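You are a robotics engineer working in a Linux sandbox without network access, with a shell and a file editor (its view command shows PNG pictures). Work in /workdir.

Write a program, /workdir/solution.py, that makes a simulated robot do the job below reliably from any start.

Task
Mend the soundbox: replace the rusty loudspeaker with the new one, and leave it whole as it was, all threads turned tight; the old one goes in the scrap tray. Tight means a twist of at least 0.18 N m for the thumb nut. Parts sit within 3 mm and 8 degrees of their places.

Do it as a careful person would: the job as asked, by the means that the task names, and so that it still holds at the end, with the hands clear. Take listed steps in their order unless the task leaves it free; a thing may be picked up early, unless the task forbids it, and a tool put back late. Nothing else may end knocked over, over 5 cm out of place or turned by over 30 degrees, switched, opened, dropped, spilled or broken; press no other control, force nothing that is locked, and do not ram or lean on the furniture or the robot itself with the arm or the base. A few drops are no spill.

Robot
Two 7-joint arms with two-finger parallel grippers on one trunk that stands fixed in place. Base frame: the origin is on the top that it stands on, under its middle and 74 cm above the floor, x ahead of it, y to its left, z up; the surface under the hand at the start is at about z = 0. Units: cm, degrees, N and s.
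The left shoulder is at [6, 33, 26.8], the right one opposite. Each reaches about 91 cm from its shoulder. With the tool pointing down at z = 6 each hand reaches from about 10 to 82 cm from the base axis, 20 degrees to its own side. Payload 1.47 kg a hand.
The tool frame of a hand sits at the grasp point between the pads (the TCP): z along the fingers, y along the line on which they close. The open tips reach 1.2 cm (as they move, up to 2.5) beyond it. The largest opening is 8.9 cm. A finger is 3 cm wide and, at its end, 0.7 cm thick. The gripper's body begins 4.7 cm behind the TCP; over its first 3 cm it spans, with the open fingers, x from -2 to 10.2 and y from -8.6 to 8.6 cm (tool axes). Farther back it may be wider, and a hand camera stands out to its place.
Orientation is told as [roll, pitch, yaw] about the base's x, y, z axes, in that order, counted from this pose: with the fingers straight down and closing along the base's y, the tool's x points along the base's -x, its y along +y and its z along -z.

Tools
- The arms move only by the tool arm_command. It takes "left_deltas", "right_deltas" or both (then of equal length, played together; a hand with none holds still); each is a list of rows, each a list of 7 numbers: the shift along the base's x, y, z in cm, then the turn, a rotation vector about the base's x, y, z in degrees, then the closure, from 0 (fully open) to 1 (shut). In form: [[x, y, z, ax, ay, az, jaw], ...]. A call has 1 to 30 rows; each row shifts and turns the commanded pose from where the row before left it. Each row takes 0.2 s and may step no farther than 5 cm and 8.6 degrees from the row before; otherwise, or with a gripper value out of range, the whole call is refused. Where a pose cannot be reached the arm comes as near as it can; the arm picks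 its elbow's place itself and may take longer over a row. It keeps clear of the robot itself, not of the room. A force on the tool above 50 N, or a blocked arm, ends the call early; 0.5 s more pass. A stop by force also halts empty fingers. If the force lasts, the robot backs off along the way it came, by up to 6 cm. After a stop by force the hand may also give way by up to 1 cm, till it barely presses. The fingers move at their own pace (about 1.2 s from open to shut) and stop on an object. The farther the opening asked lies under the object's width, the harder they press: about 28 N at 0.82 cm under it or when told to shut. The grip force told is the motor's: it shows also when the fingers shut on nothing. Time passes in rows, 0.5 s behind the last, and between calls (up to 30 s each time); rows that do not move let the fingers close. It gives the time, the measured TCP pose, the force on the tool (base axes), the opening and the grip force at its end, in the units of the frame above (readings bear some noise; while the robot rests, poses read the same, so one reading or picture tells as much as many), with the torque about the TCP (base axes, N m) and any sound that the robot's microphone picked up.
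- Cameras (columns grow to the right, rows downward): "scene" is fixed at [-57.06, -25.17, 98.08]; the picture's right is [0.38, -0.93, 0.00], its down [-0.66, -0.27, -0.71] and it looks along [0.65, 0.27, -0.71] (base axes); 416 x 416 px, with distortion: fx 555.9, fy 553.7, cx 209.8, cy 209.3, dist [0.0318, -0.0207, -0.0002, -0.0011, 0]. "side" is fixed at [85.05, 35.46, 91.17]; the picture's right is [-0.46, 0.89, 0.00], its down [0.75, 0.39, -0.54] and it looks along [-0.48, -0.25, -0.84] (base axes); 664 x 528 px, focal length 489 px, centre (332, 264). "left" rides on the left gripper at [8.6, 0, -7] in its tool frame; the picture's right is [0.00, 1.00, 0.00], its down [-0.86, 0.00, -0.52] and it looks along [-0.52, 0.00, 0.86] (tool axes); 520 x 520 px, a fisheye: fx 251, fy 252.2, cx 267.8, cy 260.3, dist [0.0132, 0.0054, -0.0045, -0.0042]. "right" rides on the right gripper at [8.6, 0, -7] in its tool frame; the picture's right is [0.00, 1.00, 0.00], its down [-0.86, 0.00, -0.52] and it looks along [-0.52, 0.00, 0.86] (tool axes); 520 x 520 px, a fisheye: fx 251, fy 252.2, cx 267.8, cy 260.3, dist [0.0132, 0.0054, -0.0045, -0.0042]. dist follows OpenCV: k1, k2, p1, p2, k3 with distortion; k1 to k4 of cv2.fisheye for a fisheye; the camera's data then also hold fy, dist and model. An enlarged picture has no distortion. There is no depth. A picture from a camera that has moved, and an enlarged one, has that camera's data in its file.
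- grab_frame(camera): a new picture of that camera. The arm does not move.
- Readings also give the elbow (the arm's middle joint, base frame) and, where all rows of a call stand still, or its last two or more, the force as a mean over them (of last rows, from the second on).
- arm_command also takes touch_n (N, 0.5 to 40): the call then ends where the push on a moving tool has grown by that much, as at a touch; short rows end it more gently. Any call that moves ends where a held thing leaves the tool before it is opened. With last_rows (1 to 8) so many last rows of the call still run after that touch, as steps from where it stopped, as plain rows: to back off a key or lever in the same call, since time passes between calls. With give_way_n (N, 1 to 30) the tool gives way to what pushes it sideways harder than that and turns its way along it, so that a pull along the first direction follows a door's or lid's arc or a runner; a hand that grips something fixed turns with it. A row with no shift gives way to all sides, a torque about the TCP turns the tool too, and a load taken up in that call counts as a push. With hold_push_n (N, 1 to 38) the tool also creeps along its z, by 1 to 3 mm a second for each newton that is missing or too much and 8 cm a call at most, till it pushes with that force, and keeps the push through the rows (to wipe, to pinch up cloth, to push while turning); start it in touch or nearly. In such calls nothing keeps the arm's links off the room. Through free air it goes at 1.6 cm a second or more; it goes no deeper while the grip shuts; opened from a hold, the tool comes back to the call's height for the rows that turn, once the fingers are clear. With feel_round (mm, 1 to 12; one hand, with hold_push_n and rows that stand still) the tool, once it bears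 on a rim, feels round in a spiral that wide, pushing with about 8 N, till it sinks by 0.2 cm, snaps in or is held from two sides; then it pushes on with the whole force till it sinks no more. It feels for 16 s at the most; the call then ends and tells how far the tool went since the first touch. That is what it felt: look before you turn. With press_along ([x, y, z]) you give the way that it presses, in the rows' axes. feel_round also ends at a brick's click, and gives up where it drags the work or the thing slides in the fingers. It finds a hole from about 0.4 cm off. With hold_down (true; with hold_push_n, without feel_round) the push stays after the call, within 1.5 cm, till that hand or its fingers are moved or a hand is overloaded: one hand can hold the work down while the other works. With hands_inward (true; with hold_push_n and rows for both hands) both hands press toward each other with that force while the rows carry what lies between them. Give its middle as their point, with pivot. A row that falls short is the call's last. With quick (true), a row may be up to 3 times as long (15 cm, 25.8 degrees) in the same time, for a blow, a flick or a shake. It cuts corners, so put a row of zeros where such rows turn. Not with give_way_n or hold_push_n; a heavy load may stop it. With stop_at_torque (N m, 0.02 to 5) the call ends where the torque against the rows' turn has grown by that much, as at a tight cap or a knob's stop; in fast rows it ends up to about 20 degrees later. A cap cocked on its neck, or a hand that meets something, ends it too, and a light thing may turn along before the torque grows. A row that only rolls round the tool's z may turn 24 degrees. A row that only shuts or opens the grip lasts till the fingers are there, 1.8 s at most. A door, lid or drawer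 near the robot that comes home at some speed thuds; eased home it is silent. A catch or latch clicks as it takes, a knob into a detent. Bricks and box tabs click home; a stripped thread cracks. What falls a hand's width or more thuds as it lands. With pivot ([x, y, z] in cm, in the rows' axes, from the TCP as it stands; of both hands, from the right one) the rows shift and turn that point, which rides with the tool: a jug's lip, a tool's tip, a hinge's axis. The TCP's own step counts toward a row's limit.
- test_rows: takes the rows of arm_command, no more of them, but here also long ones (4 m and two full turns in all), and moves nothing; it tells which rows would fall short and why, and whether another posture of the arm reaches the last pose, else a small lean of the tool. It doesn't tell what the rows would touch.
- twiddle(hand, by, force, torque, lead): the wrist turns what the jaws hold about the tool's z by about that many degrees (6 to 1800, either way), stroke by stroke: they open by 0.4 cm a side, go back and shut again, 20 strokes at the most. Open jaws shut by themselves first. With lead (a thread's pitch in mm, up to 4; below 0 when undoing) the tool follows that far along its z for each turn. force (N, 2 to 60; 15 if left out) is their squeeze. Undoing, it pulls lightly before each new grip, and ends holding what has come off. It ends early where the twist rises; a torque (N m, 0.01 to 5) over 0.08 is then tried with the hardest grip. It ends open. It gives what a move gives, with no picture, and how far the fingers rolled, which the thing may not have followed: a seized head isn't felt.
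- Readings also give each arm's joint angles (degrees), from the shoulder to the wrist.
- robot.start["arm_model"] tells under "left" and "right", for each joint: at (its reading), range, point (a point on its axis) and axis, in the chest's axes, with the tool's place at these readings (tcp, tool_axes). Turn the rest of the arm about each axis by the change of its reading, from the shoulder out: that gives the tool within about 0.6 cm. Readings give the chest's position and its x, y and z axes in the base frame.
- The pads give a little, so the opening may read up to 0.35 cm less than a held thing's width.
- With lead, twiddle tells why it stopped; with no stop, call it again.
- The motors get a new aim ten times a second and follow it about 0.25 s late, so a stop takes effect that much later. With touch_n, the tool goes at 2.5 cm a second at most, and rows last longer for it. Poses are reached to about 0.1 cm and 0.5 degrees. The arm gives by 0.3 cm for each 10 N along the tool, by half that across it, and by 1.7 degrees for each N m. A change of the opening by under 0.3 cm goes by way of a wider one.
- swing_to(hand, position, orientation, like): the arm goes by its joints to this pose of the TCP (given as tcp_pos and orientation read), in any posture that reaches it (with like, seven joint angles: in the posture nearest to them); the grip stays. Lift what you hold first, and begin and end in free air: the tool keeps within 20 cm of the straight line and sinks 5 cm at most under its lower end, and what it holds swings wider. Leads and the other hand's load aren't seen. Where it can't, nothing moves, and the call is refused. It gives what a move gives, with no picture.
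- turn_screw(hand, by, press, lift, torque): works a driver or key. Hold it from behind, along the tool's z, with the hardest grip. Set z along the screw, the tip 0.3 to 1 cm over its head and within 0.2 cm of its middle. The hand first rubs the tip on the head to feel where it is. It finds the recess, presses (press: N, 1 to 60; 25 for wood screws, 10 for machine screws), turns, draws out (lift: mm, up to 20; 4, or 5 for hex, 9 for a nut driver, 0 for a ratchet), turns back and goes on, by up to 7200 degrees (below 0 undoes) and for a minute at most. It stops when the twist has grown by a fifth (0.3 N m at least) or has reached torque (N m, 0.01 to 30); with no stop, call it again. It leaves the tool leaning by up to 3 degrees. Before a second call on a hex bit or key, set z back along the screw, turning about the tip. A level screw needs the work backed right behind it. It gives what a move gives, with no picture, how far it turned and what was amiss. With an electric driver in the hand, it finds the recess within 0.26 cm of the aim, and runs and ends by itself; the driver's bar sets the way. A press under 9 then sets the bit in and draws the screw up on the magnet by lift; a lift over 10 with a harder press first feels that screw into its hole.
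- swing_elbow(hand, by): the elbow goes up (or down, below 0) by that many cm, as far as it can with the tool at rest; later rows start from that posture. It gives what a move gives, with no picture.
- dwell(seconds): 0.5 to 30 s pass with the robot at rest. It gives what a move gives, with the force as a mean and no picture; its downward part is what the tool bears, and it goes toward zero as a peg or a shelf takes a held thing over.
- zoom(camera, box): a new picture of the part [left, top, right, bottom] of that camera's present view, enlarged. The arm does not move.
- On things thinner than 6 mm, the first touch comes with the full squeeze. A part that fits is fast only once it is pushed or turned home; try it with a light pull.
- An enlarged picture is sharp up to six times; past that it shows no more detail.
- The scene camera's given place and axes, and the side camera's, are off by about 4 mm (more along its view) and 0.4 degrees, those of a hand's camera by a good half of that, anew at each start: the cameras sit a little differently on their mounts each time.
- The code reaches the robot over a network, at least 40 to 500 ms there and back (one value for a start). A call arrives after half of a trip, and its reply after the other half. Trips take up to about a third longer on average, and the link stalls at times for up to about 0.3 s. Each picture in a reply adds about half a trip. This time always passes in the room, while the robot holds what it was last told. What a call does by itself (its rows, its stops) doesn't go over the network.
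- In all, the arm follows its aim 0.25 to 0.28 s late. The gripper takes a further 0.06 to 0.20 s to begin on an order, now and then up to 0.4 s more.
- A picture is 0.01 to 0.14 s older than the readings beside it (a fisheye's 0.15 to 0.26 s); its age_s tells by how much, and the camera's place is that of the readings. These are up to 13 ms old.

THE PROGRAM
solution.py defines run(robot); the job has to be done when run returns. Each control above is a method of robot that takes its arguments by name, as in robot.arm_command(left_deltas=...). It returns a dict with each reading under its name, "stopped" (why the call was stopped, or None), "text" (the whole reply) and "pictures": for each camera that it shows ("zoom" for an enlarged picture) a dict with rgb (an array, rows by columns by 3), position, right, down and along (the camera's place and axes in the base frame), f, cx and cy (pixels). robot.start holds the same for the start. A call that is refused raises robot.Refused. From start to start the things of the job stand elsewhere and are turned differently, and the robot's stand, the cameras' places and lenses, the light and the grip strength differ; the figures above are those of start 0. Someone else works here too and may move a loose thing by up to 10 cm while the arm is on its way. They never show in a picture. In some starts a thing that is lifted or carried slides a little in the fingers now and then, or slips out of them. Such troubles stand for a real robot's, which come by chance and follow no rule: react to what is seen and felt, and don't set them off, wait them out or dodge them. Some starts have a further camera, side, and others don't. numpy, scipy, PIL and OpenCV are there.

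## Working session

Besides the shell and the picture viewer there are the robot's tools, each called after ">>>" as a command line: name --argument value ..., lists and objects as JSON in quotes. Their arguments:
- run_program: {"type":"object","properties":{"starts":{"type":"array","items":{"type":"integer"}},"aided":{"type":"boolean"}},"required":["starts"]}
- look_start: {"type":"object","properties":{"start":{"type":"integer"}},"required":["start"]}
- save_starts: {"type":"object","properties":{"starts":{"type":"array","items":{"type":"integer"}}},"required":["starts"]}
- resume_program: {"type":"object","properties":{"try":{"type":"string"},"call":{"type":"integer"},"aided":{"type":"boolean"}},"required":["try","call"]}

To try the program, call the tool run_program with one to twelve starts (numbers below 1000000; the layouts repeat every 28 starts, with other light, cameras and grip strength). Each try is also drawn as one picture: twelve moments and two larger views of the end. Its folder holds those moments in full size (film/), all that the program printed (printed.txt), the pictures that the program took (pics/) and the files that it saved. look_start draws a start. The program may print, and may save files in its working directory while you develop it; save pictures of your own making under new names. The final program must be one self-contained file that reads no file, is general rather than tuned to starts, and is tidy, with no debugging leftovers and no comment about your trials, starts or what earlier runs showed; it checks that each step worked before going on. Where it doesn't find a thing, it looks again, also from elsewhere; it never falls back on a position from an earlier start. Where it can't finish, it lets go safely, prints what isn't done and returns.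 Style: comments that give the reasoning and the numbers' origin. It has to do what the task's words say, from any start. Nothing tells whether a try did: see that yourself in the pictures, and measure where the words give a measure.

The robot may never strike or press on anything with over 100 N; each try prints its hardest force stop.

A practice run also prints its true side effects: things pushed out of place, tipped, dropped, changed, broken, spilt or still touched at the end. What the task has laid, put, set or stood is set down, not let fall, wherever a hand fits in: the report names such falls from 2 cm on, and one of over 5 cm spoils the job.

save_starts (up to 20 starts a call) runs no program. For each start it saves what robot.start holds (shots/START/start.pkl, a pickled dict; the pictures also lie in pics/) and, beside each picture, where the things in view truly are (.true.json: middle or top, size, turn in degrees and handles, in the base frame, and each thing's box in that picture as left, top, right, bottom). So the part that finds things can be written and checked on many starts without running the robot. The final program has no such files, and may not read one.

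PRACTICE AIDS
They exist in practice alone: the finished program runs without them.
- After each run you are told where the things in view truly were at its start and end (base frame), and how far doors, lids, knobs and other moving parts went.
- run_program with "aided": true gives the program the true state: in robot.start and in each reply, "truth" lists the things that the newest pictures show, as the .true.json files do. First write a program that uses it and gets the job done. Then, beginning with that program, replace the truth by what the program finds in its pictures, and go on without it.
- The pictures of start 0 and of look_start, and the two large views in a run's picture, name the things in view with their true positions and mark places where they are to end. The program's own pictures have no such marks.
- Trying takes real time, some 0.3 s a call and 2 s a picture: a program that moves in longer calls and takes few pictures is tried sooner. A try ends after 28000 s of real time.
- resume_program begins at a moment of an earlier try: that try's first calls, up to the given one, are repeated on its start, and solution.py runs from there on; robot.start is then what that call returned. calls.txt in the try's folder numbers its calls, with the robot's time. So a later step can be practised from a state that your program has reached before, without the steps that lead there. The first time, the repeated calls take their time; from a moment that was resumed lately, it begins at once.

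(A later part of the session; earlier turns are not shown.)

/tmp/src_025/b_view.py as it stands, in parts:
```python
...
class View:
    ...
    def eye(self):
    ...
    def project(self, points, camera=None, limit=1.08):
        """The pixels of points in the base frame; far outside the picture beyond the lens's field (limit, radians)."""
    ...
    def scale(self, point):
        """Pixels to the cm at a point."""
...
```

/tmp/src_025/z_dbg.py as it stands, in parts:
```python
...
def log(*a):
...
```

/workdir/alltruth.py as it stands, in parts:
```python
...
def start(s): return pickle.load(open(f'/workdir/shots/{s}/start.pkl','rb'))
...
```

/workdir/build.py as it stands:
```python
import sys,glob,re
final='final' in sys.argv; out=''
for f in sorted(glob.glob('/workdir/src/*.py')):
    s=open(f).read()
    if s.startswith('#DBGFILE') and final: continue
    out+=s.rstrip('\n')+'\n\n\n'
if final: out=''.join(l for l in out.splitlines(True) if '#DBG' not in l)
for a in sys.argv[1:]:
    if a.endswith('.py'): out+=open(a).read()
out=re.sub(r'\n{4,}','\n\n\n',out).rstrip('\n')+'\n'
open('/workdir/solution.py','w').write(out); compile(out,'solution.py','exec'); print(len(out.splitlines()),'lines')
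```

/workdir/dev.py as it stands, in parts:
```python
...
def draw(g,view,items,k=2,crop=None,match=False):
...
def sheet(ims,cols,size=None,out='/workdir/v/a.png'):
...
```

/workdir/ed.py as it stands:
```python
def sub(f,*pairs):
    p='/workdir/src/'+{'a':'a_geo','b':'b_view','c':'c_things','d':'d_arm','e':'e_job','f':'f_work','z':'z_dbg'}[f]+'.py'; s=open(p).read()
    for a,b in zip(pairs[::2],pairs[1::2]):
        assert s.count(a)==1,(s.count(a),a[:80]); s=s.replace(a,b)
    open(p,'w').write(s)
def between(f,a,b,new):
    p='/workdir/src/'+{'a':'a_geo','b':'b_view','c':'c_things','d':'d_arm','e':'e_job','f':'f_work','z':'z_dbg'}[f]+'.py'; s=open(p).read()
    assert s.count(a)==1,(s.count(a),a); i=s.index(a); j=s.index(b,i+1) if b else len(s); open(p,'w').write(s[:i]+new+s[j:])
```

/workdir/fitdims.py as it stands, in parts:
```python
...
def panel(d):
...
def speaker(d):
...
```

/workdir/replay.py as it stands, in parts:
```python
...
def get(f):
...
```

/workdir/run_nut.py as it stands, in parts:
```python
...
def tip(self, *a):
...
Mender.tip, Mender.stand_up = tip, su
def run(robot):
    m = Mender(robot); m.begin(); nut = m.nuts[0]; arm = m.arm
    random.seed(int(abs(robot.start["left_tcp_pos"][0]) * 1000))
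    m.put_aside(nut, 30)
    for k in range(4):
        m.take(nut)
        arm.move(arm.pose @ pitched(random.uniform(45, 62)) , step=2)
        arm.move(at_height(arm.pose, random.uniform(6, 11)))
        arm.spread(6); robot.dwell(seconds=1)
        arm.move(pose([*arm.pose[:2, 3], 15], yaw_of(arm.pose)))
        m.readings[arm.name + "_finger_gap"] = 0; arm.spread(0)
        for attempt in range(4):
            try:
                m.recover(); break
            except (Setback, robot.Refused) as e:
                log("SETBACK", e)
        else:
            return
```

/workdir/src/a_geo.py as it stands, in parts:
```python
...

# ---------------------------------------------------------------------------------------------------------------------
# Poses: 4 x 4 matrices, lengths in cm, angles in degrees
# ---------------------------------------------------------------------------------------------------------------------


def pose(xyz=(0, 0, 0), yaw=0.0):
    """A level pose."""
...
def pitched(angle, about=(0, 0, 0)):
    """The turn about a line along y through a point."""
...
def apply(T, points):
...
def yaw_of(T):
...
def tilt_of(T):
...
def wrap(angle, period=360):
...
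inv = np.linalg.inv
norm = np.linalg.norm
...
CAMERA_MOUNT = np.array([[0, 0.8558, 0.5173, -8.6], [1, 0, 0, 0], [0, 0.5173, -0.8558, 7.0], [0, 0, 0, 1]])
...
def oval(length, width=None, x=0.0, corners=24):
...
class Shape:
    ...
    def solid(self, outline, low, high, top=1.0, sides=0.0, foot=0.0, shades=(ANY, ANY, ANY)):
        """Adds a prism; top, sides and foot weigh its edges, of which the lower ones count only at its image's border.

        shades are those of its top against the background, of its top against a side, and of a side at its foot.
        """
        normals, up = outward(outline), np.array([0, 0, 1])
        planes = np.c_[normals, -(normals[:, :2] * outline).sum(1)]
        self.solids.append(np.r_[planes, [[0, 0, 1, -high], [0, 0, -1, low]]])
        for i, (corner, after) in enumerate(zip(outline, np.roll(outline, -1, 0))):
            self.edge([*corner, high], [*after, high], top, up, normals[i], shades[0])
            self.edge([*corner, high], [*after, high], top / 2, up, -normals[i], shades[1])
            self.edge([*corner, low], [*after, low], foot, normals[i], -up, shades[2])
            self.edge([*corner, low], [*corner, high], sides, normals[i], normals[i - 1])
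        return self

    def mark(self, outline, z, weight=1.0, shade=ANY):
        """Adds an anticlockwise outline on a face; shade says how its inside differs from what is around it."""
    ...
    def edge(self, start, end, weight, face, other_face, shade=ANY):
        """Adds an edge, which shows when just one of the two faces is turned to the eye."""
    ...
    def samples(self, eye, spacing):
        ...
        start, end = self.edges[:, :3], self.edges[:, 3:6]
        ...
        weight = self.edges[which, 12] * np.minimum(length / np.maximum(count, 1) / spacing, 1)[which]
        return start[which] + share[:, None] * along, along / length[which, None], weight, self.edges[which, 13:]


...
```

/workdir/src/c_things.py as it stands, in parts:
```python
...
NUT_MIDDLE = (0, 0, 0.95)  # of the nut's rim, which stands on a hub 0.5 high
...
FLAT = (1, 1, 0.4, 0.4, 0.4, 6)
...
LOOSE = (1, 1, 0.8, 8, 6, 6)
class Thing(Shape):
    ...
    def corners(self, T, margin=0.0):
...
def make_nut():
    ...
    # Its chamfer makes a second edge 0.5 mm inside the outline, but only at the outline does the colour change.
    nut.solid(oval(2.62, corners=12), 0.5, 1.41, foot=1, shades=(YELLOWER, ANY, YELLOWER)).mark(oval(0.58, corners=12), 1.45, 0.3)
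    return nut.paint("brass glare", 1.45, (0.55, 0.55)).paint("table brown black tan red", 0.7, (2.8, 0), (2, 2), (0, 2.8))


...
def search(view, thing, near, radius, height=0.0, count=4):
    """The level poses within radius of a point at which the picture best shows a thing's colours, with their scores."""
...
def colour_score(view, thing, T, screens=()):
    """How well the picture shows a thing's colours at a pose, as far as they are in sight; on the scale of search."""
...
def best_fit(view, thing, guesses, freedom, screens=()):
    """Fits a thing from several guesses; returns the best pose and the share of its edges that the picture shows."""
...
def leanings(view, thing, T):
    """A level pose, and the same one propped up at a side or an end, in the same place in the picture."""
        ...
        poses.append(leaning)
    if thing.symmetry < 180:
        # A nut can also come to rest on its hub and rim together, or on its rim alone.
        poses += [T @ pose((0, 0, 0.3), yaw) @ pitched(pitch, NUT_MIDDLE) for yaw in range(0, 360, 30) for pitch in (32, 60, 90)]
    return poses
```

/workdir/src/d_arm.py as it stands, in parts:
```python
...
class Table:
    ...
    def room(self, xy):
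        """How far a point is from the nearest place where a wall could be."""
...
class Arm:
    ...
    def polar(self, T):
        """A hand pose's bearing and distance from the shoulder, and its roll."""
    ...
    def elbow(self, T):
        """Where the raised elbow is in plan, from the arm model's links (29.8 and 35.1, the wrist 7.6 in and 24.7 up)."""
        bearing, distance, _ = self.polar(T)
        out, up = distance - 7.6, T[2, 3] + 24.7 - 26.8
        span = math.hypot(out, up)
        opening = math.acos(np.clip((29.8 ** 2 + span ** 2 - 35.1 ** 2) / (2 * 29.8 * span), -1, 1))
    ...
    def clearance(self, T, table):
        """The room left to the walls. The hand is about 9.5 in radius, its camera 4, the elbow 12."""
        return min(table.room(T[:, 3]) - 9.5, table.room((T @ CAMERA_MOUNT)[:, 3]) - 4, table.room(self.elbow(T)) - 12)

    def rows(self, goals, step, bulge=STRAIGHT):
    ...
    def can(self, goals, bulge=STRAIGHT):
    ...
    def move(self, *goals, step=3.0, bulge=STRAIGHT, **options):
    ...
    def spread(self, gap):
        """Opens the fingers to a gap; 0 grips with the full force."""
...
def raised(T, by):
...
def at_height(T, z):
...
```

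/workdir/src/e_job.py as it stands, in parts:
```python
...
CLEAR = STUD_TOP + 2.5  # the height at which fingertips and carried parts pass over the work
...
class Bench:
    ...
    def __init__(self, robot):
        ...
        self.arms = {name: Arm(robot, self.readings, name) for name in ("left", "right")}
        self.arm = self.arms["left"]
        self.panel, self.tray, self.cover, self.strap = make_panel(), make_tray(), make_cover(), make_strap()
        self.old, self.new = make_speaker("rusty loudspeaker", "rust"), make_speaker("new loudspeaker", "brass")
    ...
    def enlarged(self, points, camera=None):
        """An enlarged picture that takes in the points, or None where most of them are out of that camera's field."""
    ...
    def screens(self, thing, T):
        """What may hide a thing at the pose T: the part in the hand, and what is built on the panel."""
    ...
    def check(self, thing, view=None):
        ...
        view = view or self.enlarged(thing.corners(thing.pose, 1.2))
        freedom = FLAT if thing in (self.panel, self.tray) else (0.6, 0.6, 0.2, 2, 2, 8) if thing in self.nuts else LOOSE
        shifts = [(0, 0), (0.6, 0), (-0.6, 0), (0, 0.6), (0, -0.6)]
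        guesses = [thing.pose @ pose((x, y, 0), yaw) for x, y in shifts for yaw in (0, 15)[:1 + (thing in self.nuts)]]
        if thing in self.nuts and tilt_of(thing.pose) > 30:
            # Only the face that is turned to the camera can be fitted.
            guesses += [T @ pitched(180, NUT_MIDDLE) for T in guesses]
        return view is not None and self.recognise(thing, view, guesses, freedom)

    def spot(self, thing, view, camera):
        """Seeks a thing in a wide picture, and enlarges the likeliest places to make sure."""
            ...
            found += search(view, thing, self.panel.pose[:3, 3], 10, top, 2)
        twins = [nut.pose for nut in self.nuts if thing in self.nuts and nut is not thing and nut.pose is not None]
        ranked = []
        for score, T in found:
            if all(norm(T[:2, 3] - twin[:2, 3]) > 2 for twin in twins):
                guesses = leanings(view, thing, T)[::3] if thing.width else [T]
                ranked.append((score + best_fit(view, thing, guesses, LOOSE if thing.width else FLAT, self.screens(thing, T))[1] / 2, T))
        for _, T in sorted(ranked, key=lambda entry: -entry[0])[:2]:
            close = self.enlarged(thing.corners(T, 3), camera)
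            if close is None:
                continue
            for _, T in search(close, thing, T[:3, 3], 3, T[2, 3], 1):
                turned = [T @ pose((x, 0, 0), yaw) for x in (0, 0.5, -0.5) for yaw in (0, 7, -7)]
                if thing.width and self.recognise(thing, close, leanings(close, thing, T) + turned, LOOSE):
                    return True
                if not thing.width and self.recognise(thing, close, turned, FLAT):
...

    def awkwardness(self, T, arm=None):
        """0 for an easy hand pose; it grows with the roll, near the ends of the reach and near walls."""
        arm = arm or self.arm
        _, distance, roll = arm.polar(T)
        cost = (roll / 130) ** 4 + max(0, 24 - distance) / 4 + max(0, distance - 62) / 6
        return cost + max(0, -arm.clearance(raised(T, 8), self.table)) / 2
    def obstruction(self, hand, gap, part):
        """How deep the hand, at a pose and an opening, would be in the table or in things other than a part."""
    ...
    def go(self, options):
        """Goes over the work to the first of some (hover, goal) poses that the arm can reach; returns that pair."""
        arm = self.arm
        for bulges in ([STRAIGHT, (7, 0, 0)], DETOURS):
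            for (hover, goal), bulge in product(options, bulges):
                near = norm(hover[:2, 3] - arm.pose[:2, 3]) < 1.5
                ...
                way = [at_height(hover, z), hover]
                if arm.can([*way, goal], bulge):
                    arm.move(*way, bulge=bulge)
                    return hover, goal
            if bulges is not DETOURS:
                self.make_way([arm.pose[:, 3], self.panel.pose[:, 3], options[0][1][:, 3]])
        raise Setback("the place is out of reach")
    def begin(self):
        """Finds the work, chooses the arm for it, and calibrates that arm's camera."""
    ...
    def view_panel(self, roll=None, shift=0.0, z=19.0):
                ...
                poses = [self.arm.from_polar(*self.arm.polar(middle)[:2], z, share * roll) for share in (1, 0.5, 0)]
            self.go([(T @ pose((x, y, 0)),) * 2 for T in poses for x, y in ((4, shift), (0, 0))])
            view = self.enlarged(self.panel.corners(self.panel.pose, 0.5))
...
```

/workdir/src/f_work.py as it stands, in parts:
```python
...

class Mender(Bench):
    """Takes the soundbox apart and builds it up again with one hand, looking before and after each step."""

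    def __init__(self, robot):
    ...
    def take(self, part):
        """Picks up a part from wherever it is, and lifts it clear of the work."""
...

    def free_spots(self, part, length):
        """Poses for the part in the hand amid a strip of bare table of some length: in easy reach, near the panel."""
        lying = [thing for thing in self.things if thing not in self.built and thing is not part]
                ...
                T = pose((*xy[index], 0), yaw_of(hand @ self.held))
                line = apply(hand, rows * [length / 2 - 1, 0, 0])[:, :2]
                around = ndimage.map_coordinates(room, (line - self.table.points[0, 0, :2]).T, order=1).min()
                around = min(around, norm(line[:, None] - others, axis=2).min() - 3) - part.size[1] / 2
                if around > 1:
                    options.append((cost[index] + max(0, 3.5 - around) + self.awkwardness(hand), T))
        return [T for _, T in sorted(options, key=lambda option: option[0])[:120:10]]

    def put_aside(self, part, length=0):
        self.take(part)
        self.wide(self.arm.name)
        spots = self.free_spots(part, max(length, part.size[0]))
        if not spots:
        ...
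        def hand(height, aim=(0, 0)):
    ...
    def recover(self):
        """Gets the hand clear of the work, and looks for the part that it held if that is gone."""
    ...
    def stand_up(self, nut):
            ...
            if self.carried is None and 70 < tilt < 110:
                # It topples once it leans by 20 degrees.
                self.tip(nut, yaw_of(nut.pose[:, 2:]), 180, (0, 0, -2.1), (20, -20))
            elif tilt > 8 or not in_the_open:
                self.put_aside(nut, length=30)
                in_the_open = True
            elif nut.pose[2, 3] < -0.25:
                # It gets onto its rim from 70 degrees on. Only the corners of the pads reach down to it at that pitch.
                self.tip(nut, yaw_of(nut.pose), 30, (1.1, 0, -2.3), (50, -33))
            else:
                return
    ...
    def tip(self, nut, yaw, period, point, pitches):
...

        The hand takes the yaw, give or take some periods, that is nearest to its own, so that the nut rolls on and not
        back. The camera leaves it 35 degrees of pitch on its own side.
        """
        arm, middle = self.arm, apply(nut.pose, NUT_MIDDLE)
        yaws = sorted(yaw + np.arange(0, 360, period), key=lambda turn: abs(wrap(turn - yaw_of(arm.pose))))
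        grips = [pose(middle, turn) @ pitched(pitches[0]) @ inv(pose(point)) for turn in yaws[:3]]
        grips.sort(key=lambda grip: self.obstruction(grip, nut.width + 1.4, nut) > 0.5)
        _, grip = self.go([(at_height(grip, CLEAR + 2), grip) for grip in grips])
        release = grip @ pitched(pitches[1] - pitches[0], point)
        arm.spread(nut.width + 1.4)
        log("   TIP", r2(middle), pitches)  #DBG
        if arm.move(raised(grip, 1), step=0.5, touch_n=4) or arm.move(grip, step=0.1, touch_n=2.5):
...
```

View /workdir/v/a.png

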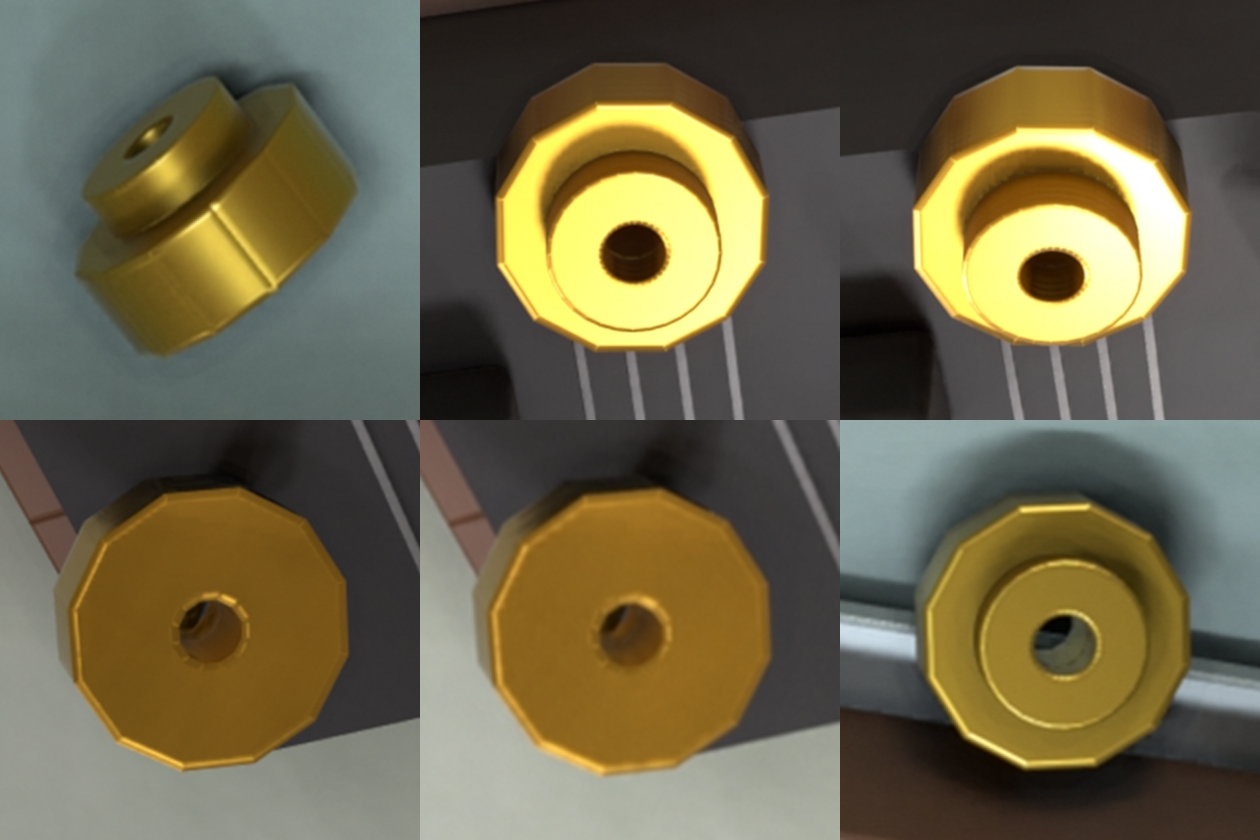

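```bash
cd /workdir && python3 - <<'E'
from ed import *
sub('a','''        return start[which] + share[:, None] * along, along / length[which, None], weight, self.edges[which, 13:]''',
'''        # Seen from below, an outline runs the other way round.
        shade = self.edges[which, 13:] * np.sign(eye[2] - start[which, 2:])
        return start[which] + share[:, None] * along, along / length[which, None], weight, shade''',
'''            self.edge([*corner, low], [*after, low], foot, normals[i], -up, shades[2])
''','''            self.edge([*corner, low], [*after, low], foot, normals[i], -up, shades[2])
            self.edge([*corner, low], [*after, low], foot / 2, -normals[i], -up)
''',
'''        """Adds a prism; top, sides and foot weigh its edges, of which the lower ones count only at its image's border.
''','''        """Adds a prism; top, sides and foot weigh its edges, which count half where they aren't at its image's border.
''')
sub('c','''.mark(oval(0.58, corners=12), 1.45, 0.3)
''','''.mark(oval(0.58, corners=12), 1.45, 0.3)
    nut.solid(oval(1.6, corners=12), 0, 0.5, top=0, foot=0.5)
''')
E
cat > t_hub.py <<'E'
from replay import *
import time
ims=[]
for f in ('027_start20/fit022','024_start21/fit105','024_start21/fit106','024_start21/fit083','024_start21/fit084','024_start20/fit017'):
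    v,t,T,scr=get(f'runs/{f}.pkl'); h=7.3 if T[2,3]>5 else 0
    for _,T0 in search(v,t,T[:3,3],3,h,1):
        t0=time.time(); T2,e=best_fit(v,t,leanings(v,t,T0),LOOSE,scr)
        print(f,T0[:3,3].round(2),apply(T2,NUT_MIDDLE).round(2),round(tilt_of(T2)),round(e,2),round(colour_score(v,t,T2,scr),2),round(time.time()-t0,1))
        im=draw(g,v,[(t,T2)],2); c=v.project(apply(T2,NUT_MIDDLE))*2; r=int(v.scale(T[:3,3])*4.2)
        ims.append(cv2.resize(cv2.getRectSubPix(im,(2*r,2*r),tuple(map(float,c))),(330,330)))
sheet(ims,3)
E
python3 t_hub.py
```

```text
027_start20/fit022 [ 37.83 -38.52   0.  ] [ 37.6  -38.52   1.03] 87 0.6 0.92 0.9
024_start21/fit105 [39.77 13.83  7.3 ] [39.26 13.83  7.7 ] 2 0.96 0.97 1.3
024_start21/fit106 [39.83 13.81  7.3 ] [39.31 13.82  7.8 ] 1 0.91 0.8 1.3
024_start21/fit083 [36.38 22.76  7.3 ] [36.89 22.29  9.42] 36 0.9 0.97 1.2
024_start21/fit084 [36.23 22.78  7.3 ] [36.63 22.36  9.12] 32 0.72 0.97 0.7
024_start20/fit017 [ 8.6  -8.26  0.  ] [ 9.01 -8.04  0.52] 33 0.92 0.96 0.8
```

```bash
cd /workdir && python3 - <<'E'
from ed import *
sub('c','0.5, 1.41, foot=1, shades','0.5, 1.41, sides=1, foot=1, shades','0, 0.5, top=0, foot=0.5)','0, 0.5, top=0, sides=0.5, foot=0.5)')
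E
python3 t_hub.py
```

```text
027_start20/fit022 [ 37.83 -38.52   0.  ] [ 37.73 -38.49   1.45] 91 0.67 0.87 1.1
024_start21/fit105 [39.77 13.83  7.3 ] [39.25 13.83  7.68] 2 0.94 0.97 1.5
024_start21/fit106 [39.83 13.81  7.3 ] [39.29 13.82  7.77] 1 0.88 0.8 1.4
024_start21/fit083 [36.38 22.76  7.3 ] [36.88 22.29  9.42] 36 0.9 0.97 1.4
024_start21/fit084 [36.23 22.78  7.3 ] [36.58 22.43  9.03] 31 0.7 0.97 0.9
024_start20/fit017 [ 8.6  -8.26  0.  ] [ 9.02 -8.03  0.49] 33 0.83 0.96 0.9
```

View /workdir/v/a.png

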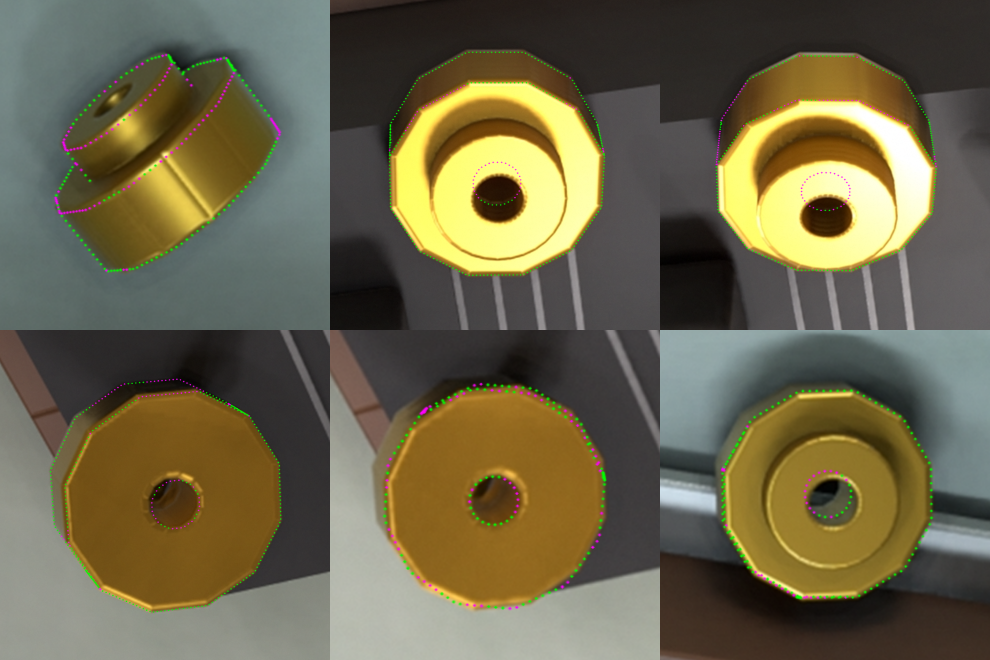

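```bash
cd /workdir && python3 - <<'E'
from ed import *
sub('a','''            self.edge([*corner, low], [*after, low], foot / 2, -normals[i], -up)
''','','''which count half where they aren't at its image's border.''','''of which the lower ones count only at its image's border.''')
sub('c','''        # A nut can also come to rest on its hub and rim together, or on its rim alone.
        poses += [T @ pose((0, 0, 0.3), yaw) @ pitched(pitch, NUT_MIDDLE) for yaw in range(0, 360, 30) for pitch in (32, 60, 90)]
''','''        # A nut can also lean steeply, or stand on its rim.
        poses += [T @ pose((0, 0, 0.3), yaw) @ pitched(pitch, NUT_MIDDLE) @ pose(yaw=spin)
                  for yaw in range(0, 360, 30) for pitch, spin in ((35, 0), (35, 15), (60, 0), (90, 0))]
''')
sub('e','''        if thing in self.nuts and tilt_of(thing.pose) > 30:
            # Only the face that is turned to the camera can be fitted.
            guesses += [T @ pitched(180, NUT_MIDDLE) for T in guesses]
''','',
'''        freedom = FLAT if thing in (self.panel, self.tray) else (0.6, 0.6, 0.2, 2, 2, 8) if thing in self.nuts else LOOSE
''','''        freedom = LOOSE if thing.width else FLAT
        if thing in self.nuts and tilt_of(thing.pose) < 5:
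            freedom = (0.6, 0.6, 0.2, 2, 2, 8)
''',
'''        twins = [nut.pose for nut in self.nuts if thing in self.nuts and nut is not thing and nut.pose is not None]
        ranked = []
        for score, T in found:
            if all(norm(T[:2, 3] - twin[:2, 3]) > 2 for twin in twins):
                guesses = leanings(view, thing, T)[::3] if thing.width else [T]
                ranked.append((score + best_fit(view, thing, guesses, LOOSE if thing.width else FLAT, self.screens(thing, T))[1] / 2, T))
        for _, T in sorted(ranked, key=lambda entry: -entry[0])[:2]:
            close = self.enlarged(thing.corners(T, 3), camera)
            if close is None:
                continue
            for _, T in search(close, thing, T[:3, 3], 3, T[2, 3], 1):
''','''        ranked = []
        for score, T in found:
            if not self.is_mistaken(thing, T, view):
                guesses = leanings(view, thing, T)[::3] if thing.width else [T]
                ranked.append((score + best_fit(view, thing, guesses, LOOSE if thing.width else FLAT, self.screens(thing, T))[1] / 2, T))
        for _, T in sorted(ranked, key=lambda entry: -entry[0])[:2]:
            close = self.enlarged(thing.corners(T, 3), camera)
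            if close is None:
                continue
            for _, T in search(close, thing, T[:3, 3], 3, T[2, 3], 1):
                if self.is_mistaken(thing, T, close):
                    continue
''',
'''    def spot(self, thing, view, camera):''','''    def is_mistaken(self, thing, T, view):
        """Whether a nut at the pose T would be in line with the other nut, or with the brass of the new speaker."""
        if thing not in self.nuts:
            return False
        others = [apply(nut.pose, NUT_MIDDLE) for nut in self.nuts if nut is not thing]
        others += [apply(self.new.pose, (x, 0, 1)) for x in (-5, 0, 5)] * (self.new not in self.built)
        ray = apply(T, NUT_MIDDLE) - view.eye
        return norm(np.cross(others - view.eye, ray), axis=1).min() < 2 * norm(ray)

    def spot(self, thing, view, camera):''',
'''        _, distance, roll = arm.polar(T)
        cost = (roll''','''        _, distance, roll = arm.polar(T @ WRIST)
        cost = (roll''',
'''    def awkwardness(self, T, arm=None):''','''    def awkwardness(self, T):''','''        arm = arm or self.arm
''','''        arm = self.arm
''')
sub('a','''

# ---------------------------------------------------------------------------------------------------------------------
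# Shapes''','''
WRIST = pose((0, 0, 24.7))

# ---------------------------------------------------------------------------------------------------------------------
# Shapes''')
sub('d','''(29.8 and 35.1, the wrist 7.6 in and 24.7 up)."""
        bearing, distance, _ = self.polar(T)
        out, up = distance - 7.6, T[2, 3] + 24.7 - 26.8
''','''(29.8 and 35.1, and 7.6 across the wrist)."""
        bearing, distance, _ = self.polar(T @ WRIST)
        out, up = distance - 7.6, (T @ WRIST)[2, 3] - 26.8
''','''        """The room left to the walls. The hand is about 9.5 in radius, its camera 4, the elbow 12."""
        return min(table.room(T[:, 3]) - 9.5, table.room((T @ CAMERA_MOUNT)[:, 3]) - 4, table.room(self.elbow(T)) - 12)
''','''        """The room left to the walls. Hand and wrist are about 9.5 in radius, the camera 4, the elbow 12."""
        balls = (T[:, 3], 9.5), ((T @ WRIST)[:, 3], 9.5), ((T @ CAMERA_MOUNT)[:, 3], 4), (self.elbow(T), 12)
        return min(table.room(point) - radius for point, radius in balls)
''')
sub('f','''    def free_spots(self, part, length):
        """Poses for the part in the hand amid a strip of bare table of some length: in easy reach, near the panel."""''',
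'''    def free_spots(self, part, pitches):
        """Poses on bare table for the part in the hand: in easy reach, near the panel, with room to pitch the hand."""''',
'''                line = apply(hand, rows * [length / 2 - 1, 0, 0])[:, :2]
''','''                hands = [hand @ pitched(pitch) for pitch in pitches]
                line = np.r_[apply(T, rows * [part.size[0] / 2 - 1, 0, 0]), *(apply(H, (rows + 1) * [0, 0, 10]) for H in hands)][:, :2]
''','''max(0, 3.5 - around) + self.awkwardness(hand), T))''','''max(0, 3.5 - around) + max(map(self.awkwardness, hands)), T))''',
'def put_aside(self, part, length=0)','def put_aside(self, part, pitches=(0,))','self.free_spots(part, max(length, part.size[0]))','self.free_spots(part, pitches)',
'self.put_aside(nut, length=30)','self.put_aside(nut, HEAD_TO_RIM[1])',
'''                # It topples once it leans by 20 degrees.
                self.tip(nut, yaw_of(nut.pose[:, 2:]), 180, (0, 0, -2.1), (20, -20))
''','''                self.tip(nut, yaw_of(nut.pose[:, 2:]), 180, *OFF_THE_RIM)
''','''                # It gets onto its rim from 70 degrees on. Only the corners of the pads reach down to it at that pitch.
                self.tip(nut, yaw_of(nut.pose), 30, (1.1, 0, -2.3), (50, -33))
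''','''                self.tip(nut, yaw_of(nut.pose), 30, *HEAD_TO_RIM)
''',
'''

class Mender(Bench):''','''
# How to roll a nut over: the point of the pads that holds it, and the hand's pitch on gripping and on letting go.
# It goes from its head onto its rim once turned by 65 degrees, and from its rim onto its hub once turned by 50. The
# camera leaves the hand 35 degrees on its own side, and at 45 only the corners of the pads reach down to the nut.
HEAD_TO_RIM = (1.1, 0, -2.3), (45, -34)
OFF_THE_RIM = (0, 0, -2.15), (30, -30)


class Mender(Bench):''',
'''        The hand takes the yaw, give or take some periods, that is nearest to its own, so that the nut rolls on and not
        back. The camera leaves it 35 degrees of pitch on its own side.
        """
        arm, middle = self.arm, apply(nut.pose, NUT_MIDDLE)
        yaws = sorted(yaw + np.arange(0, 360, period), key=lambda turn: abs(wrap(turn - yaw_of(arm.pose))))
        grips = [pose(middle, turn) @ pitched(pitches[0]) @ inv(pose(point)) for turn in yaws[:3]]
        grips.sort(key=lambda grip: self.obstruction(grip, nut.width + 1.4, nut) > 0.5)
        _, grip = self.go([(at_height(grip, CLEAR + 2), grip) for grip in grips])
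        release = grip @ pitched(pitches[1] - pitches[0], point)
''','''        The hand takes the yaw, give or take some periods, that is nearest to its own, so that the nut rolls on and not
        back. Where things are in the way it pitches by half as much, which still topples a nut off its rim.
        """
        arm, middle, options = self.arm, apply(nut.pose, NUT_MIDDLE), []
        for turn, share in product(yaw + np.arange(0, 360, period), (1, 0.5)):
            hands = [pose(middle, turn) @ pitched(share * pitch) @ inv(pose(point)) for pitch in pitches]
            cost = max(self.awkwardness(hand) + 4 * self.obstruction(raised(hand, 0.7), nut.width + 1.4, nut) for hand in hands)
            options.append((cost + abs(wrap(turn - yaw_of(arm.pose))) / 30 + 8 * (1 - share), *hands))
        options.sort(key=lambda option: option[0])
        _, grip, release = self.go([(at_height(grip, CLEAR + 2), grip, release) for _, grip, release in options[:4]])
''')
sub('e','''        """Goes over the work to the first of some (hover, goal) poses that the arm can reach; returns that pair."""''',
'''        """Of some options, each a pose to go to and those to follow, goes to the first within reach, and returns it."""''',
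'''            for (hover, goal), bulge in product(options, bulges):''','''            for (hover, *goals), bulge in product(options, bulges):''',
'''arm.can([*way, goal], bulge)''','''arm.can(way + goals, bulge)''','''                    return hover, goal
''','''                    return hover, *goals
''','''options[0][1][:, 3]''','''options[0][0][:, 3]''','''self.go([(T @ pose((x, y, 0)),) * 2 for T''','''self.go([[T @ pose((x, y, 0))] for T''')
E
python3 t_hub.py; python3 - <<'E'
s=open('/workdir/run_nut.py').read()
i=s.index('def run(robot)')
s=s[:i]+'''def run(robot):
    m = Mender(robot); m.begin(); nut = m.nuts[0]; arm = m.arm
    random.seed(int(abs(robot.start["left_tcp_pos"][0]) * 1000))
    def retry(f):
        for attempt in range(5):
            try:
                if attempt: m.recover()
                f(); return True
            except (Setback, robot.Refused) as e:
                log("SETBACK", e)
    def drop():
        m.take(nut)
        for p in (random.uniform(45, 62), 45, 35):
            if arm.can([at_height(arm.pose @ pitched(p), 7)]): break
        arm.move(at_height(arm.pose @ pitched(p), random.uniform(7, 13)), step=2)
        arm.spread(6); robot.dwell(seconds=1); log("DROPPED", round(p))
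        arm.move(pose([*arm.pose[:2, 3], 15], yaw_of(arm.pose))); arm.spread(0)
    retry(lambda: m.put_aside(nut, (45, -34)))
    for k in range(4):
        if not (retry(drop) and retry(m.recover)): print("FAILED"); return
'''
open('/workdir/run_nut.py','w').write(s)
E
python3 build.py run_nut.py
```

```text
027_start20/fit022 [ 37.83 -38.52   0.  ] [ 37.68 -38.51   1.27] 92 0.78 0.92 1.2
024_start21/fit105 [39.77 13.83  7.3 ] [39.25 13.83  7.68] 2 0.94 0.97 1.8
024_start21/fit106 [39.83 13.81  7.3 ] [39.3  13.82  7.78] 1 0.88 0.8 1.6
024_start21/fit083 [36.38 22.76  7.3 ] [36.88 22.29  9.42] 36 0.9 0.97 1.6
024_start21/fit084 [36.23 22.78  7.3 ] [36.59 22.4   9.08] 32 0.91 0.97 0.9
024_start20/fit017 [ 8.6  -8.26  0.  ] [ 8.88 -8.03  0.7 ] 31 0.91 0.89 1.0
1537 lines
```

>>> run_program --starts '[0,5,20,23]' --aided true

```text
start 0: the program ran to its end; ended at 744 s after 304 calls; force stops 0; side effects: none; picture: runs/028_start0/film.png
truly, at the start (base frame, cm): speaker panel middle [38.3, 12.7, 4.5], turned -103.0 degrees; new loudspeaker middle [60.2, 37.6, 2.3], turned -136.0 degrees; rear cover middle [38.3, 12.7, 5.7], turned -103.0 degrees; thumb nut middle [39.6, 18.4, 8.0], turned -103.0 degrees; thumb nut middle [36.9, 6.9, 8.0], turned -103.0 degrees; pod scrap top [13.4, -10.3, 0.4], turned -161.0 degrees; leaflet middle [60.2, -2.1, 13.3], turned -132.0 degrees; spares board middle [53.3, 40.2, 0.8], turned -147.0 degrees; scrap tray middle [13.4, -10.3, 1.5], turned -161.0 degrees
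truly, at the end (base frame, cm): speaker panel middle [38.2, 12.7, 4.5], turned -103.0 degrees; new loudspeaker middle [60.3, 37.6, 2.3], turned -137.0 degrees; rear cover middle [38.2, 12.7, 5.8], turned -102.0 degrees; thumb nut middle [34.0, 38.1, 0.8], turned 144.0 degrees; thumb nut middle [36.9, 6.9, 8.0], turned -103.0 degrees; pod scrap top [13.4, -10.3, 0.4], turned -161.0 degrees; spares board middle [53.5, 40.5, 0.8], turned -148.0 degrees

start 5: the program ran to its end; ended at 872 s after 459 calls; force stops 0; side effects: none; picture: runs/028_start5/film.png
truly, at the start (base frame, cm): speaker panel middle [24.7, 20.2, 4.5], turned -153.0 degrees; new loudspeaker middle [50.4, 26.2, 1.6], turned 65.0 degrees; rear cover middle [24.7, 20.2, 5.7], turned -153.0 degrees; thumb nut middle [29.9, 22.8, 8.0], turned -153.0 degrees; thumb nut middle [19.4, 17.5, 8.0], turned -153.0 degrees; pod scrap top [11.9, -9.7, 0.4], turned -134.0 degrees; leaflet middle [52.7, 2.9, 13.3], turned -129.0 degrees; spares board middle [46.1, 37.9, 0.8], turned -130.0 degrees; scrap tray middle [11.9, -9.7, 1.5], turned -134.0 degrees
truly, at the end (base frame, cm): speaker panel middle [24.7, 20.2, 4.5], turned -153.0 degrees; new loudspeaker middle [50.4, 26.2, 1.6], turned 65.0 degrees; rear cover middle [24.6, 20.2, 5.8], turned -153.0 degrees; thumb nut middle [29.9, 51.0, 0.8], turned 22.0 degrees; thumb nut middle [19.4, 17.5, 8.0], turned -153.0 degrees; pod scrap top [11.9, -9.7, 0.4], turned -134.0 degrees; spares board middle [46.1, 37.9, 0.8], turned -130.0 degrees; leaflet middle [52.7, 2.9, 13.3], turned -129.0 degrees

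start 20: the program ran to its end; ended at 552 s after 234 calls; force stops 4, the hardest at 66 N; side effects: none; picture: runs/028_start20/film.png
truly, at the start (base frame, cm): speaker panel middle [15.4, -11.9, 4.5], turned -94.0 degrees; new loudspeaker middle [15.7, 19.6, 2.5], turned -169.0 degrees; rear cover middle [15.4, -11.9, 5.7], turned -94.0 degrees; thumb nut middle [15.8, -6.0, 8.0], turned -94.0 degrees; thumb nut middle [15.0, -17.8, 8.0], turned -94.0 degrees; pod scrap top [22.0, -47.4, 0.4], turned -60.0 degrees; leaflet middle [39.5, -3.7, 13.3], turned -84.0 degrees; scrap tray middle [22.0, -47.4, 1.5], turned -60.0 degrees; spares board middle [11.9, 12.6, 0.8], turned -104.0 degrees
truly, at the end (base frame, cm): speaker panel middle [15.3, -11.9, 4.5], turned -94.0 degrees; new loudspeaker middle [15.7, 19.6, 2.5], turned -169.0 degrees; rear cover middle [15.3, -11.9, 5.8], turned -93.0 degrees; thumb nut middle [51.9, -75.1, 1.2], turned -87.0 degrees; thumb nut middle [15.0, -17.8, 8.0], turned -94.0 degrees; pod scrap top [22.0, -47.4, 0.4], turned -60.0 degrees; scrap tray middle [22.0, -47.4, 1.5], turned -60.0 degrees; pan support middle [38.0, -98.5, 18.5], turned 180.0 degrees; leaflet middle [39.5, -3.7, 13.3], turned -84.0 degrees
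FAILED

start 23: the program ran to its end; ended at 1162 s after 920 calls; force stops 0; side effects: none; picture: runs/028_start23/film.png
truly, at the start (base frame, cm): speaker panel middle [37.2, 9.0, 4.5], turned -153.0 degrees; new loudspeaker middle [54.4, 29.2, 1.6], turned 6.0 degrees; rear cover middle [37.2, 9.0, 5.7], turned -153.0 degrees; thumb nut middle [42.5, 11.7, 8.0], turned -153.0 degrees; thumb nut middle [32.0, 6.3, 8.0], turned -153.0 degrees; pod scrap top [18.3, -8.6, 0.4], turned -139.0 degrees; leaflet middle [54.6, -7.3, 13.3], turned -133.0 degrees; spares board middle [52.4, 41.1, 0.8], turned -140.0 degrees; scrap tray middle [18.3, -8.6, 1.5], turned -139.0 degrees
truly, at the end (base frame, cm): 
FAILED
```

```bash
cd /workdir; for s in 0 5 20 23; do echo == $s; grep "TRUTH\|SETBACK\|DROPPED\|TIP" runs/028_start$s/log.txt | cut -c1-125 | uniq; done
```

```text
== 0
DROPPED 45
TRUTH found [([42.6, 34.8, 0.8], 0)] seen [42.58 34.79 0.73] 1
TRUTH stood [([34.1, 38.1, 0.8], 0)] seen [34.04 38.10 0.95] 0
DROPPED 35
TRUTH found [([42.7, 40.4, 1.2], 90)] seen [42.70 40.63 0.85] 93
   TIP [42.70 40.63 0.85] (30, -30)
TRUTH tipped [([42.7, 40.3, 0.8], 180)] seen [42.75 40.32 0.54] 4
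   TIP [34.04 38.01 0.42] (45, -34)
TRUTH tipped [([34.4, 38.5, 1.2], 90)] seen [34.26 38.25 1.07] 92
   TIP [34.26 38.25 1.07] (30, -30)
TRUTH tipped [([34.6, 39.0, 0.8], 0)] seen [34.55 38.90 0.87] 4
TRUTH stood [([34.6, 39.0, 0.8], 0)] seen [34.55 38.90 0.87] 4
DROPPED 35
TRUTH found [([36.1, 39.3, 0.8], 0)] seen [35.73 39.36 0.09] 18
TRUTH stood [([34.0, 38.1, 0.8], 0)] seen [34.00 38.05 0.95] 0
DROPPED 35
TRUTH found [([34.0, 39.3, 1.2], 90)] seen [33.83 39.44 1.21] 93
   TIP [33.83 39.44 1.21] (30, -30)
TRUTH tipped [([34.4, 39.3, 0.8], 0)] seen [34.36 39.33 0.95] 0
TRUTH stood [([34.0, 38.1, 0.8], 0)] seen [33.93 38.05 0.95] 0
== 5
SETBACK the left arm was stopped: stopped in row 3 (left hand): the held thing left the tool; the commanded pose is now the m
TRUTH found [([29.1, 53.5, 0.8], 180)] seen [29.02 53.55 0.43] 2
SETBACK the left arm was stopped: stopped in row 4 (left hand): the held thing left the tool; the commanded pose is now the m
TRUTH found [([28.9, 53.7, 0.8], 180)] seen [28.84 53.67 0.36] 5
   TIP [29.81 49.82 0.33] (45, -34)
SETBACK the left arm was stopped: stopped in row 13 (left hand): the held thing left the tool; the commanded pose is now the 
TRUTH found [([30.0, 48.5, 0.8], 180)] seen [29.81 49.82 0.33] 0
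SETBACK the left arm was stopped: stopped in row 2 (left hand): the held thing left the tool; the commanded pose is now the m
TRUTH found [([29.9, 48.4, 0.8], 180)] seen [29.83 48.41 0.40] 3
   TIP [30.12 49.98 0.47] (45, -34)
TRUTH tipped [([29.6, 50.6, 1.2], 90)] seen [29.58 50.32 1.15] 92
   TIP [29.58 50.32 1.15] (30, -30)
TRUTH tipped [([29.5, 51.0, 0.8], 0)] seen [29.50 50.99 0.90] 4
TRUTH stood [([29.5, 51.0, 0.8], 0)] seen [29.50 50.99 0.90] 4
DROPPED 49
TRUTH found [([32.6, 51.9, 0.8], 0)] seen [32.47 51.76 0.49] 13
TRUTH stood [([30.0, 50.1, 0.8], 0)] seen [29.91 49.97 0.95] 0
DROPPED 46
TRUTH found [([35.8, 56.4, 0.8], 0)] seen [35.74 56.48 0.69] 2
TRUTH stood [([30.0, 50.1, 0.8], 0)] seen [30.03 50.11 0.95] 0
DROPPED 45
TRUTH found [([35.3, 59.0, 0.8], 0)] seen [35.28 59.14 0.62] 5
TRUTH stood [([29.9, 50.0, 0.8], 0)] seen [29.87 50.00 0.95] 0
DROPPED 45
TRUTH found [([34.0, 52.7, 1.2], 90)] seen [34.37 52.69 1.39] 91
   TIP [34.37 52.69 1.39] (30, -30)
TRUTH tipped [([34.3, 52.6, 0.8], 180)] seen [34.29 52.63 0.47] 2
   TIP [29.93 50.06 0.59] (45, -34)
TRUTH tipped [([30.0, 50.5, 1.2], 90)] seen [29.93 50.27 1.12] 92
   TIP [29.93 50.27 1.12] (30, -30)
TRUTH tipped [([29.9, 51.0, 0.8], 0)] seen [29.89 50.94 0.90] 4
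TRUTH stood [([29.9, 51.0, 0.8], 0)] seen [29.89 50.94 0.90] 4
== 20
DROPPED 59
TRUTH found [([39.0, -44.4, 0.8], 180)] seen [39.05 -44.33 0.38] 4
   TIP [39.98 -44.00 0.46] (45, -34)
TRUTH tipped [([40.1, -44.6, 1.2], 90)] seen [40.03 -44.38 1.16] 92
   TIP [40.03 -44.38 1.16] (30, -30)
TRUTH tipped [([40.2, -45.1, 0.8], 0)] seen [40.24 -44.96 0.77] 3
TRUTH stood [([40.2, -45.1, 0.8], 0)] seen [40.24 -44.96 0.77] 3
DROPPED 50
TRUTH found [([43.7, -52.0, 1.2], 90)] seen [43.55 -52.20 1.15] 93
   TIP [43.55 -52.20 1.15] (30, -30)
SETBACK the right arm was stopped: stopped in row 11 (right hand): the arm was blocked; the commanded pose is now the measure
TRUTH found [([42.2, -52.5, 11.7], 35)] seen [43.55 -52.20 1.15] 93
   TIP [43.55 -52.20 1.15] (30, -30)
TRUTH tipped [([51.3, -62.4, 1.2], 90)] seen [51.06 -62.55 1.21] 93
   TIP [51.06 -62.55 1.21] (30, -30)
SETBACK the right arm was stopped: stopped in row 6 (right hand): the force on the tool passed its limit at 50 N (the reading
TRUTH found [([50.5, -63.2, 12.0], 77)] seen [51.06 -62.55 1.21] 93
   TIP [51.06 -62.55 1.21] (30, -30)
SETBACK the right arm was stopped: stopped in row 8 (right hand): the force on the tool passed its limit at 66 N (the reading
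TRUTH found [([51.9, -75.1, 1.2], 90)] seen [51.06 -62.55 1.21] 93
   TIP [51.06 -62.55 1.21] (30, -30)
SETBACK the right arm was stopped: stopped in row 8 (right hand): the force on the tool passed its limit at 61 N (the reading
TRUTH found [([51.9, -75.1, 1.2], 90)] seen [51.06 -62.55 1.21] 93
   TIP [51.06 -62.55 1.21] (30, -30)
SETBACK the right arm was stopped: stopped in row 8 (right hand): the force on the tool passed its limit at 56 N (the reading
== 23
DROPPED 55
TRUTH found [([37.8, 25.8, 0.8], 0)] seen [37.64 25.84 0.46] 13
TRUTH stood [([34.2, 26.1, 0.8], 0)] seen [34.14 26.10 0.95] 0
DROPPED 35
TRUTH found [([36.4, 26.0, 0.8], 0)] seen [36.36 25.99 0.95] 0
TRUTH stood [([34.0, 26.0, 0.8], 0)] seen [33.94 25.95 0.95] 0
DROPPED 35
TRUTH found [([35.4, 25.5, 0.8], 0)] seen [35.10 25.61 0.24] 18
TRUTH stood [([34.1, 26.2, 0.8], 0)] seen [34.02 26.12 0.95] 0
DROPPED 35
TRUTH found [([39.8, 26.6, 0.8], 180)] seen [39.77 26.72 0.07] 2
   TIP [34.00 26.00 0.51] (45, -34)
TRUTH tipped [([33.7, 25.8, 0.8], 180)] seen [33.72 25.82 0.50] 3
   TIP [33.72 25.82 0.50] (45, -34)
TRUTH tipped [([33.4, 25.6, 0.8], 180)] seen [33.37 25.60 0.50] 3
   TIP [33.37 25.60 0.50] (45, -34)
TRUTH tipped [([33.1, 25.5, 0.8], 180)] seen [33.12 25.50 0.54] 3
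   TIP [33.12 25.50 0.54] (45, -34)
TRUTH tipped [] seen [32.62 25.23 0.53] 3
SETBACK the place is out of reach
TRUTH found [] seen [32.62 25.23 0.53] 3
   TIP [34.05 26.05 0.50] (45, -34)
SETBACK the left arm fell short of its aim
TRUTH found [([34.1, 26.1, 0.8], 180)] seen [34.05 26.05 0.50] 1
   TIP [34.00 25.97 0.51] (45, -34)
TRUTH tipped [([33.7, 25.5, 0.8], 180)] seen [33.66 25.55 0.52] 3
   TIP [33.66 25.55 0.52] (45, -34)
TRUTH tipped [([33.2, 25.3, 0.8], 180)] seen [33.21 25.26 0.54] 3
   TIP [33.21 25.26 0.54] (45, -34)
TRUTH tipped [([32.7, 25.0, 0.8], 180)] seen [32.70 25.05 0.50] 3
SETBACK the place is out of reach
TRUTH found [([32.7, 25.0, 0.8], 180)] seen [32.70 25.05 0.50] 3
SETBACK the place is out of reach
TRUTH found [([34.0, 25.9, 0.8], 180)] seen [34.04 25.84 0.50] 1
   TIP [33.96 26.14 0.51] (45, -34)
TRUTH tipped [([33.5, 25.7, 0.8], 180)] seen [33.52 25.69 0.52] 3
   TIP [33.52 25.69 0.52] (45, -34)
TRUTH tipped [([33.3, 25.5, 0.8], 180)] seen [33.33 25.55 0.52] 3
   TIP [33.33 25.55 0.52] (45, -34)
TRUTH tipped [([33.1, 25.5, 0.8], 180)] seen [33.16 25.49 0.54] 3
   TIP [33.16 25.49 0.54] (45, -34)
TRUTH tipped [] seen [32.65 25.29 0.51] 3
SETBACK the place is out of reach
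```

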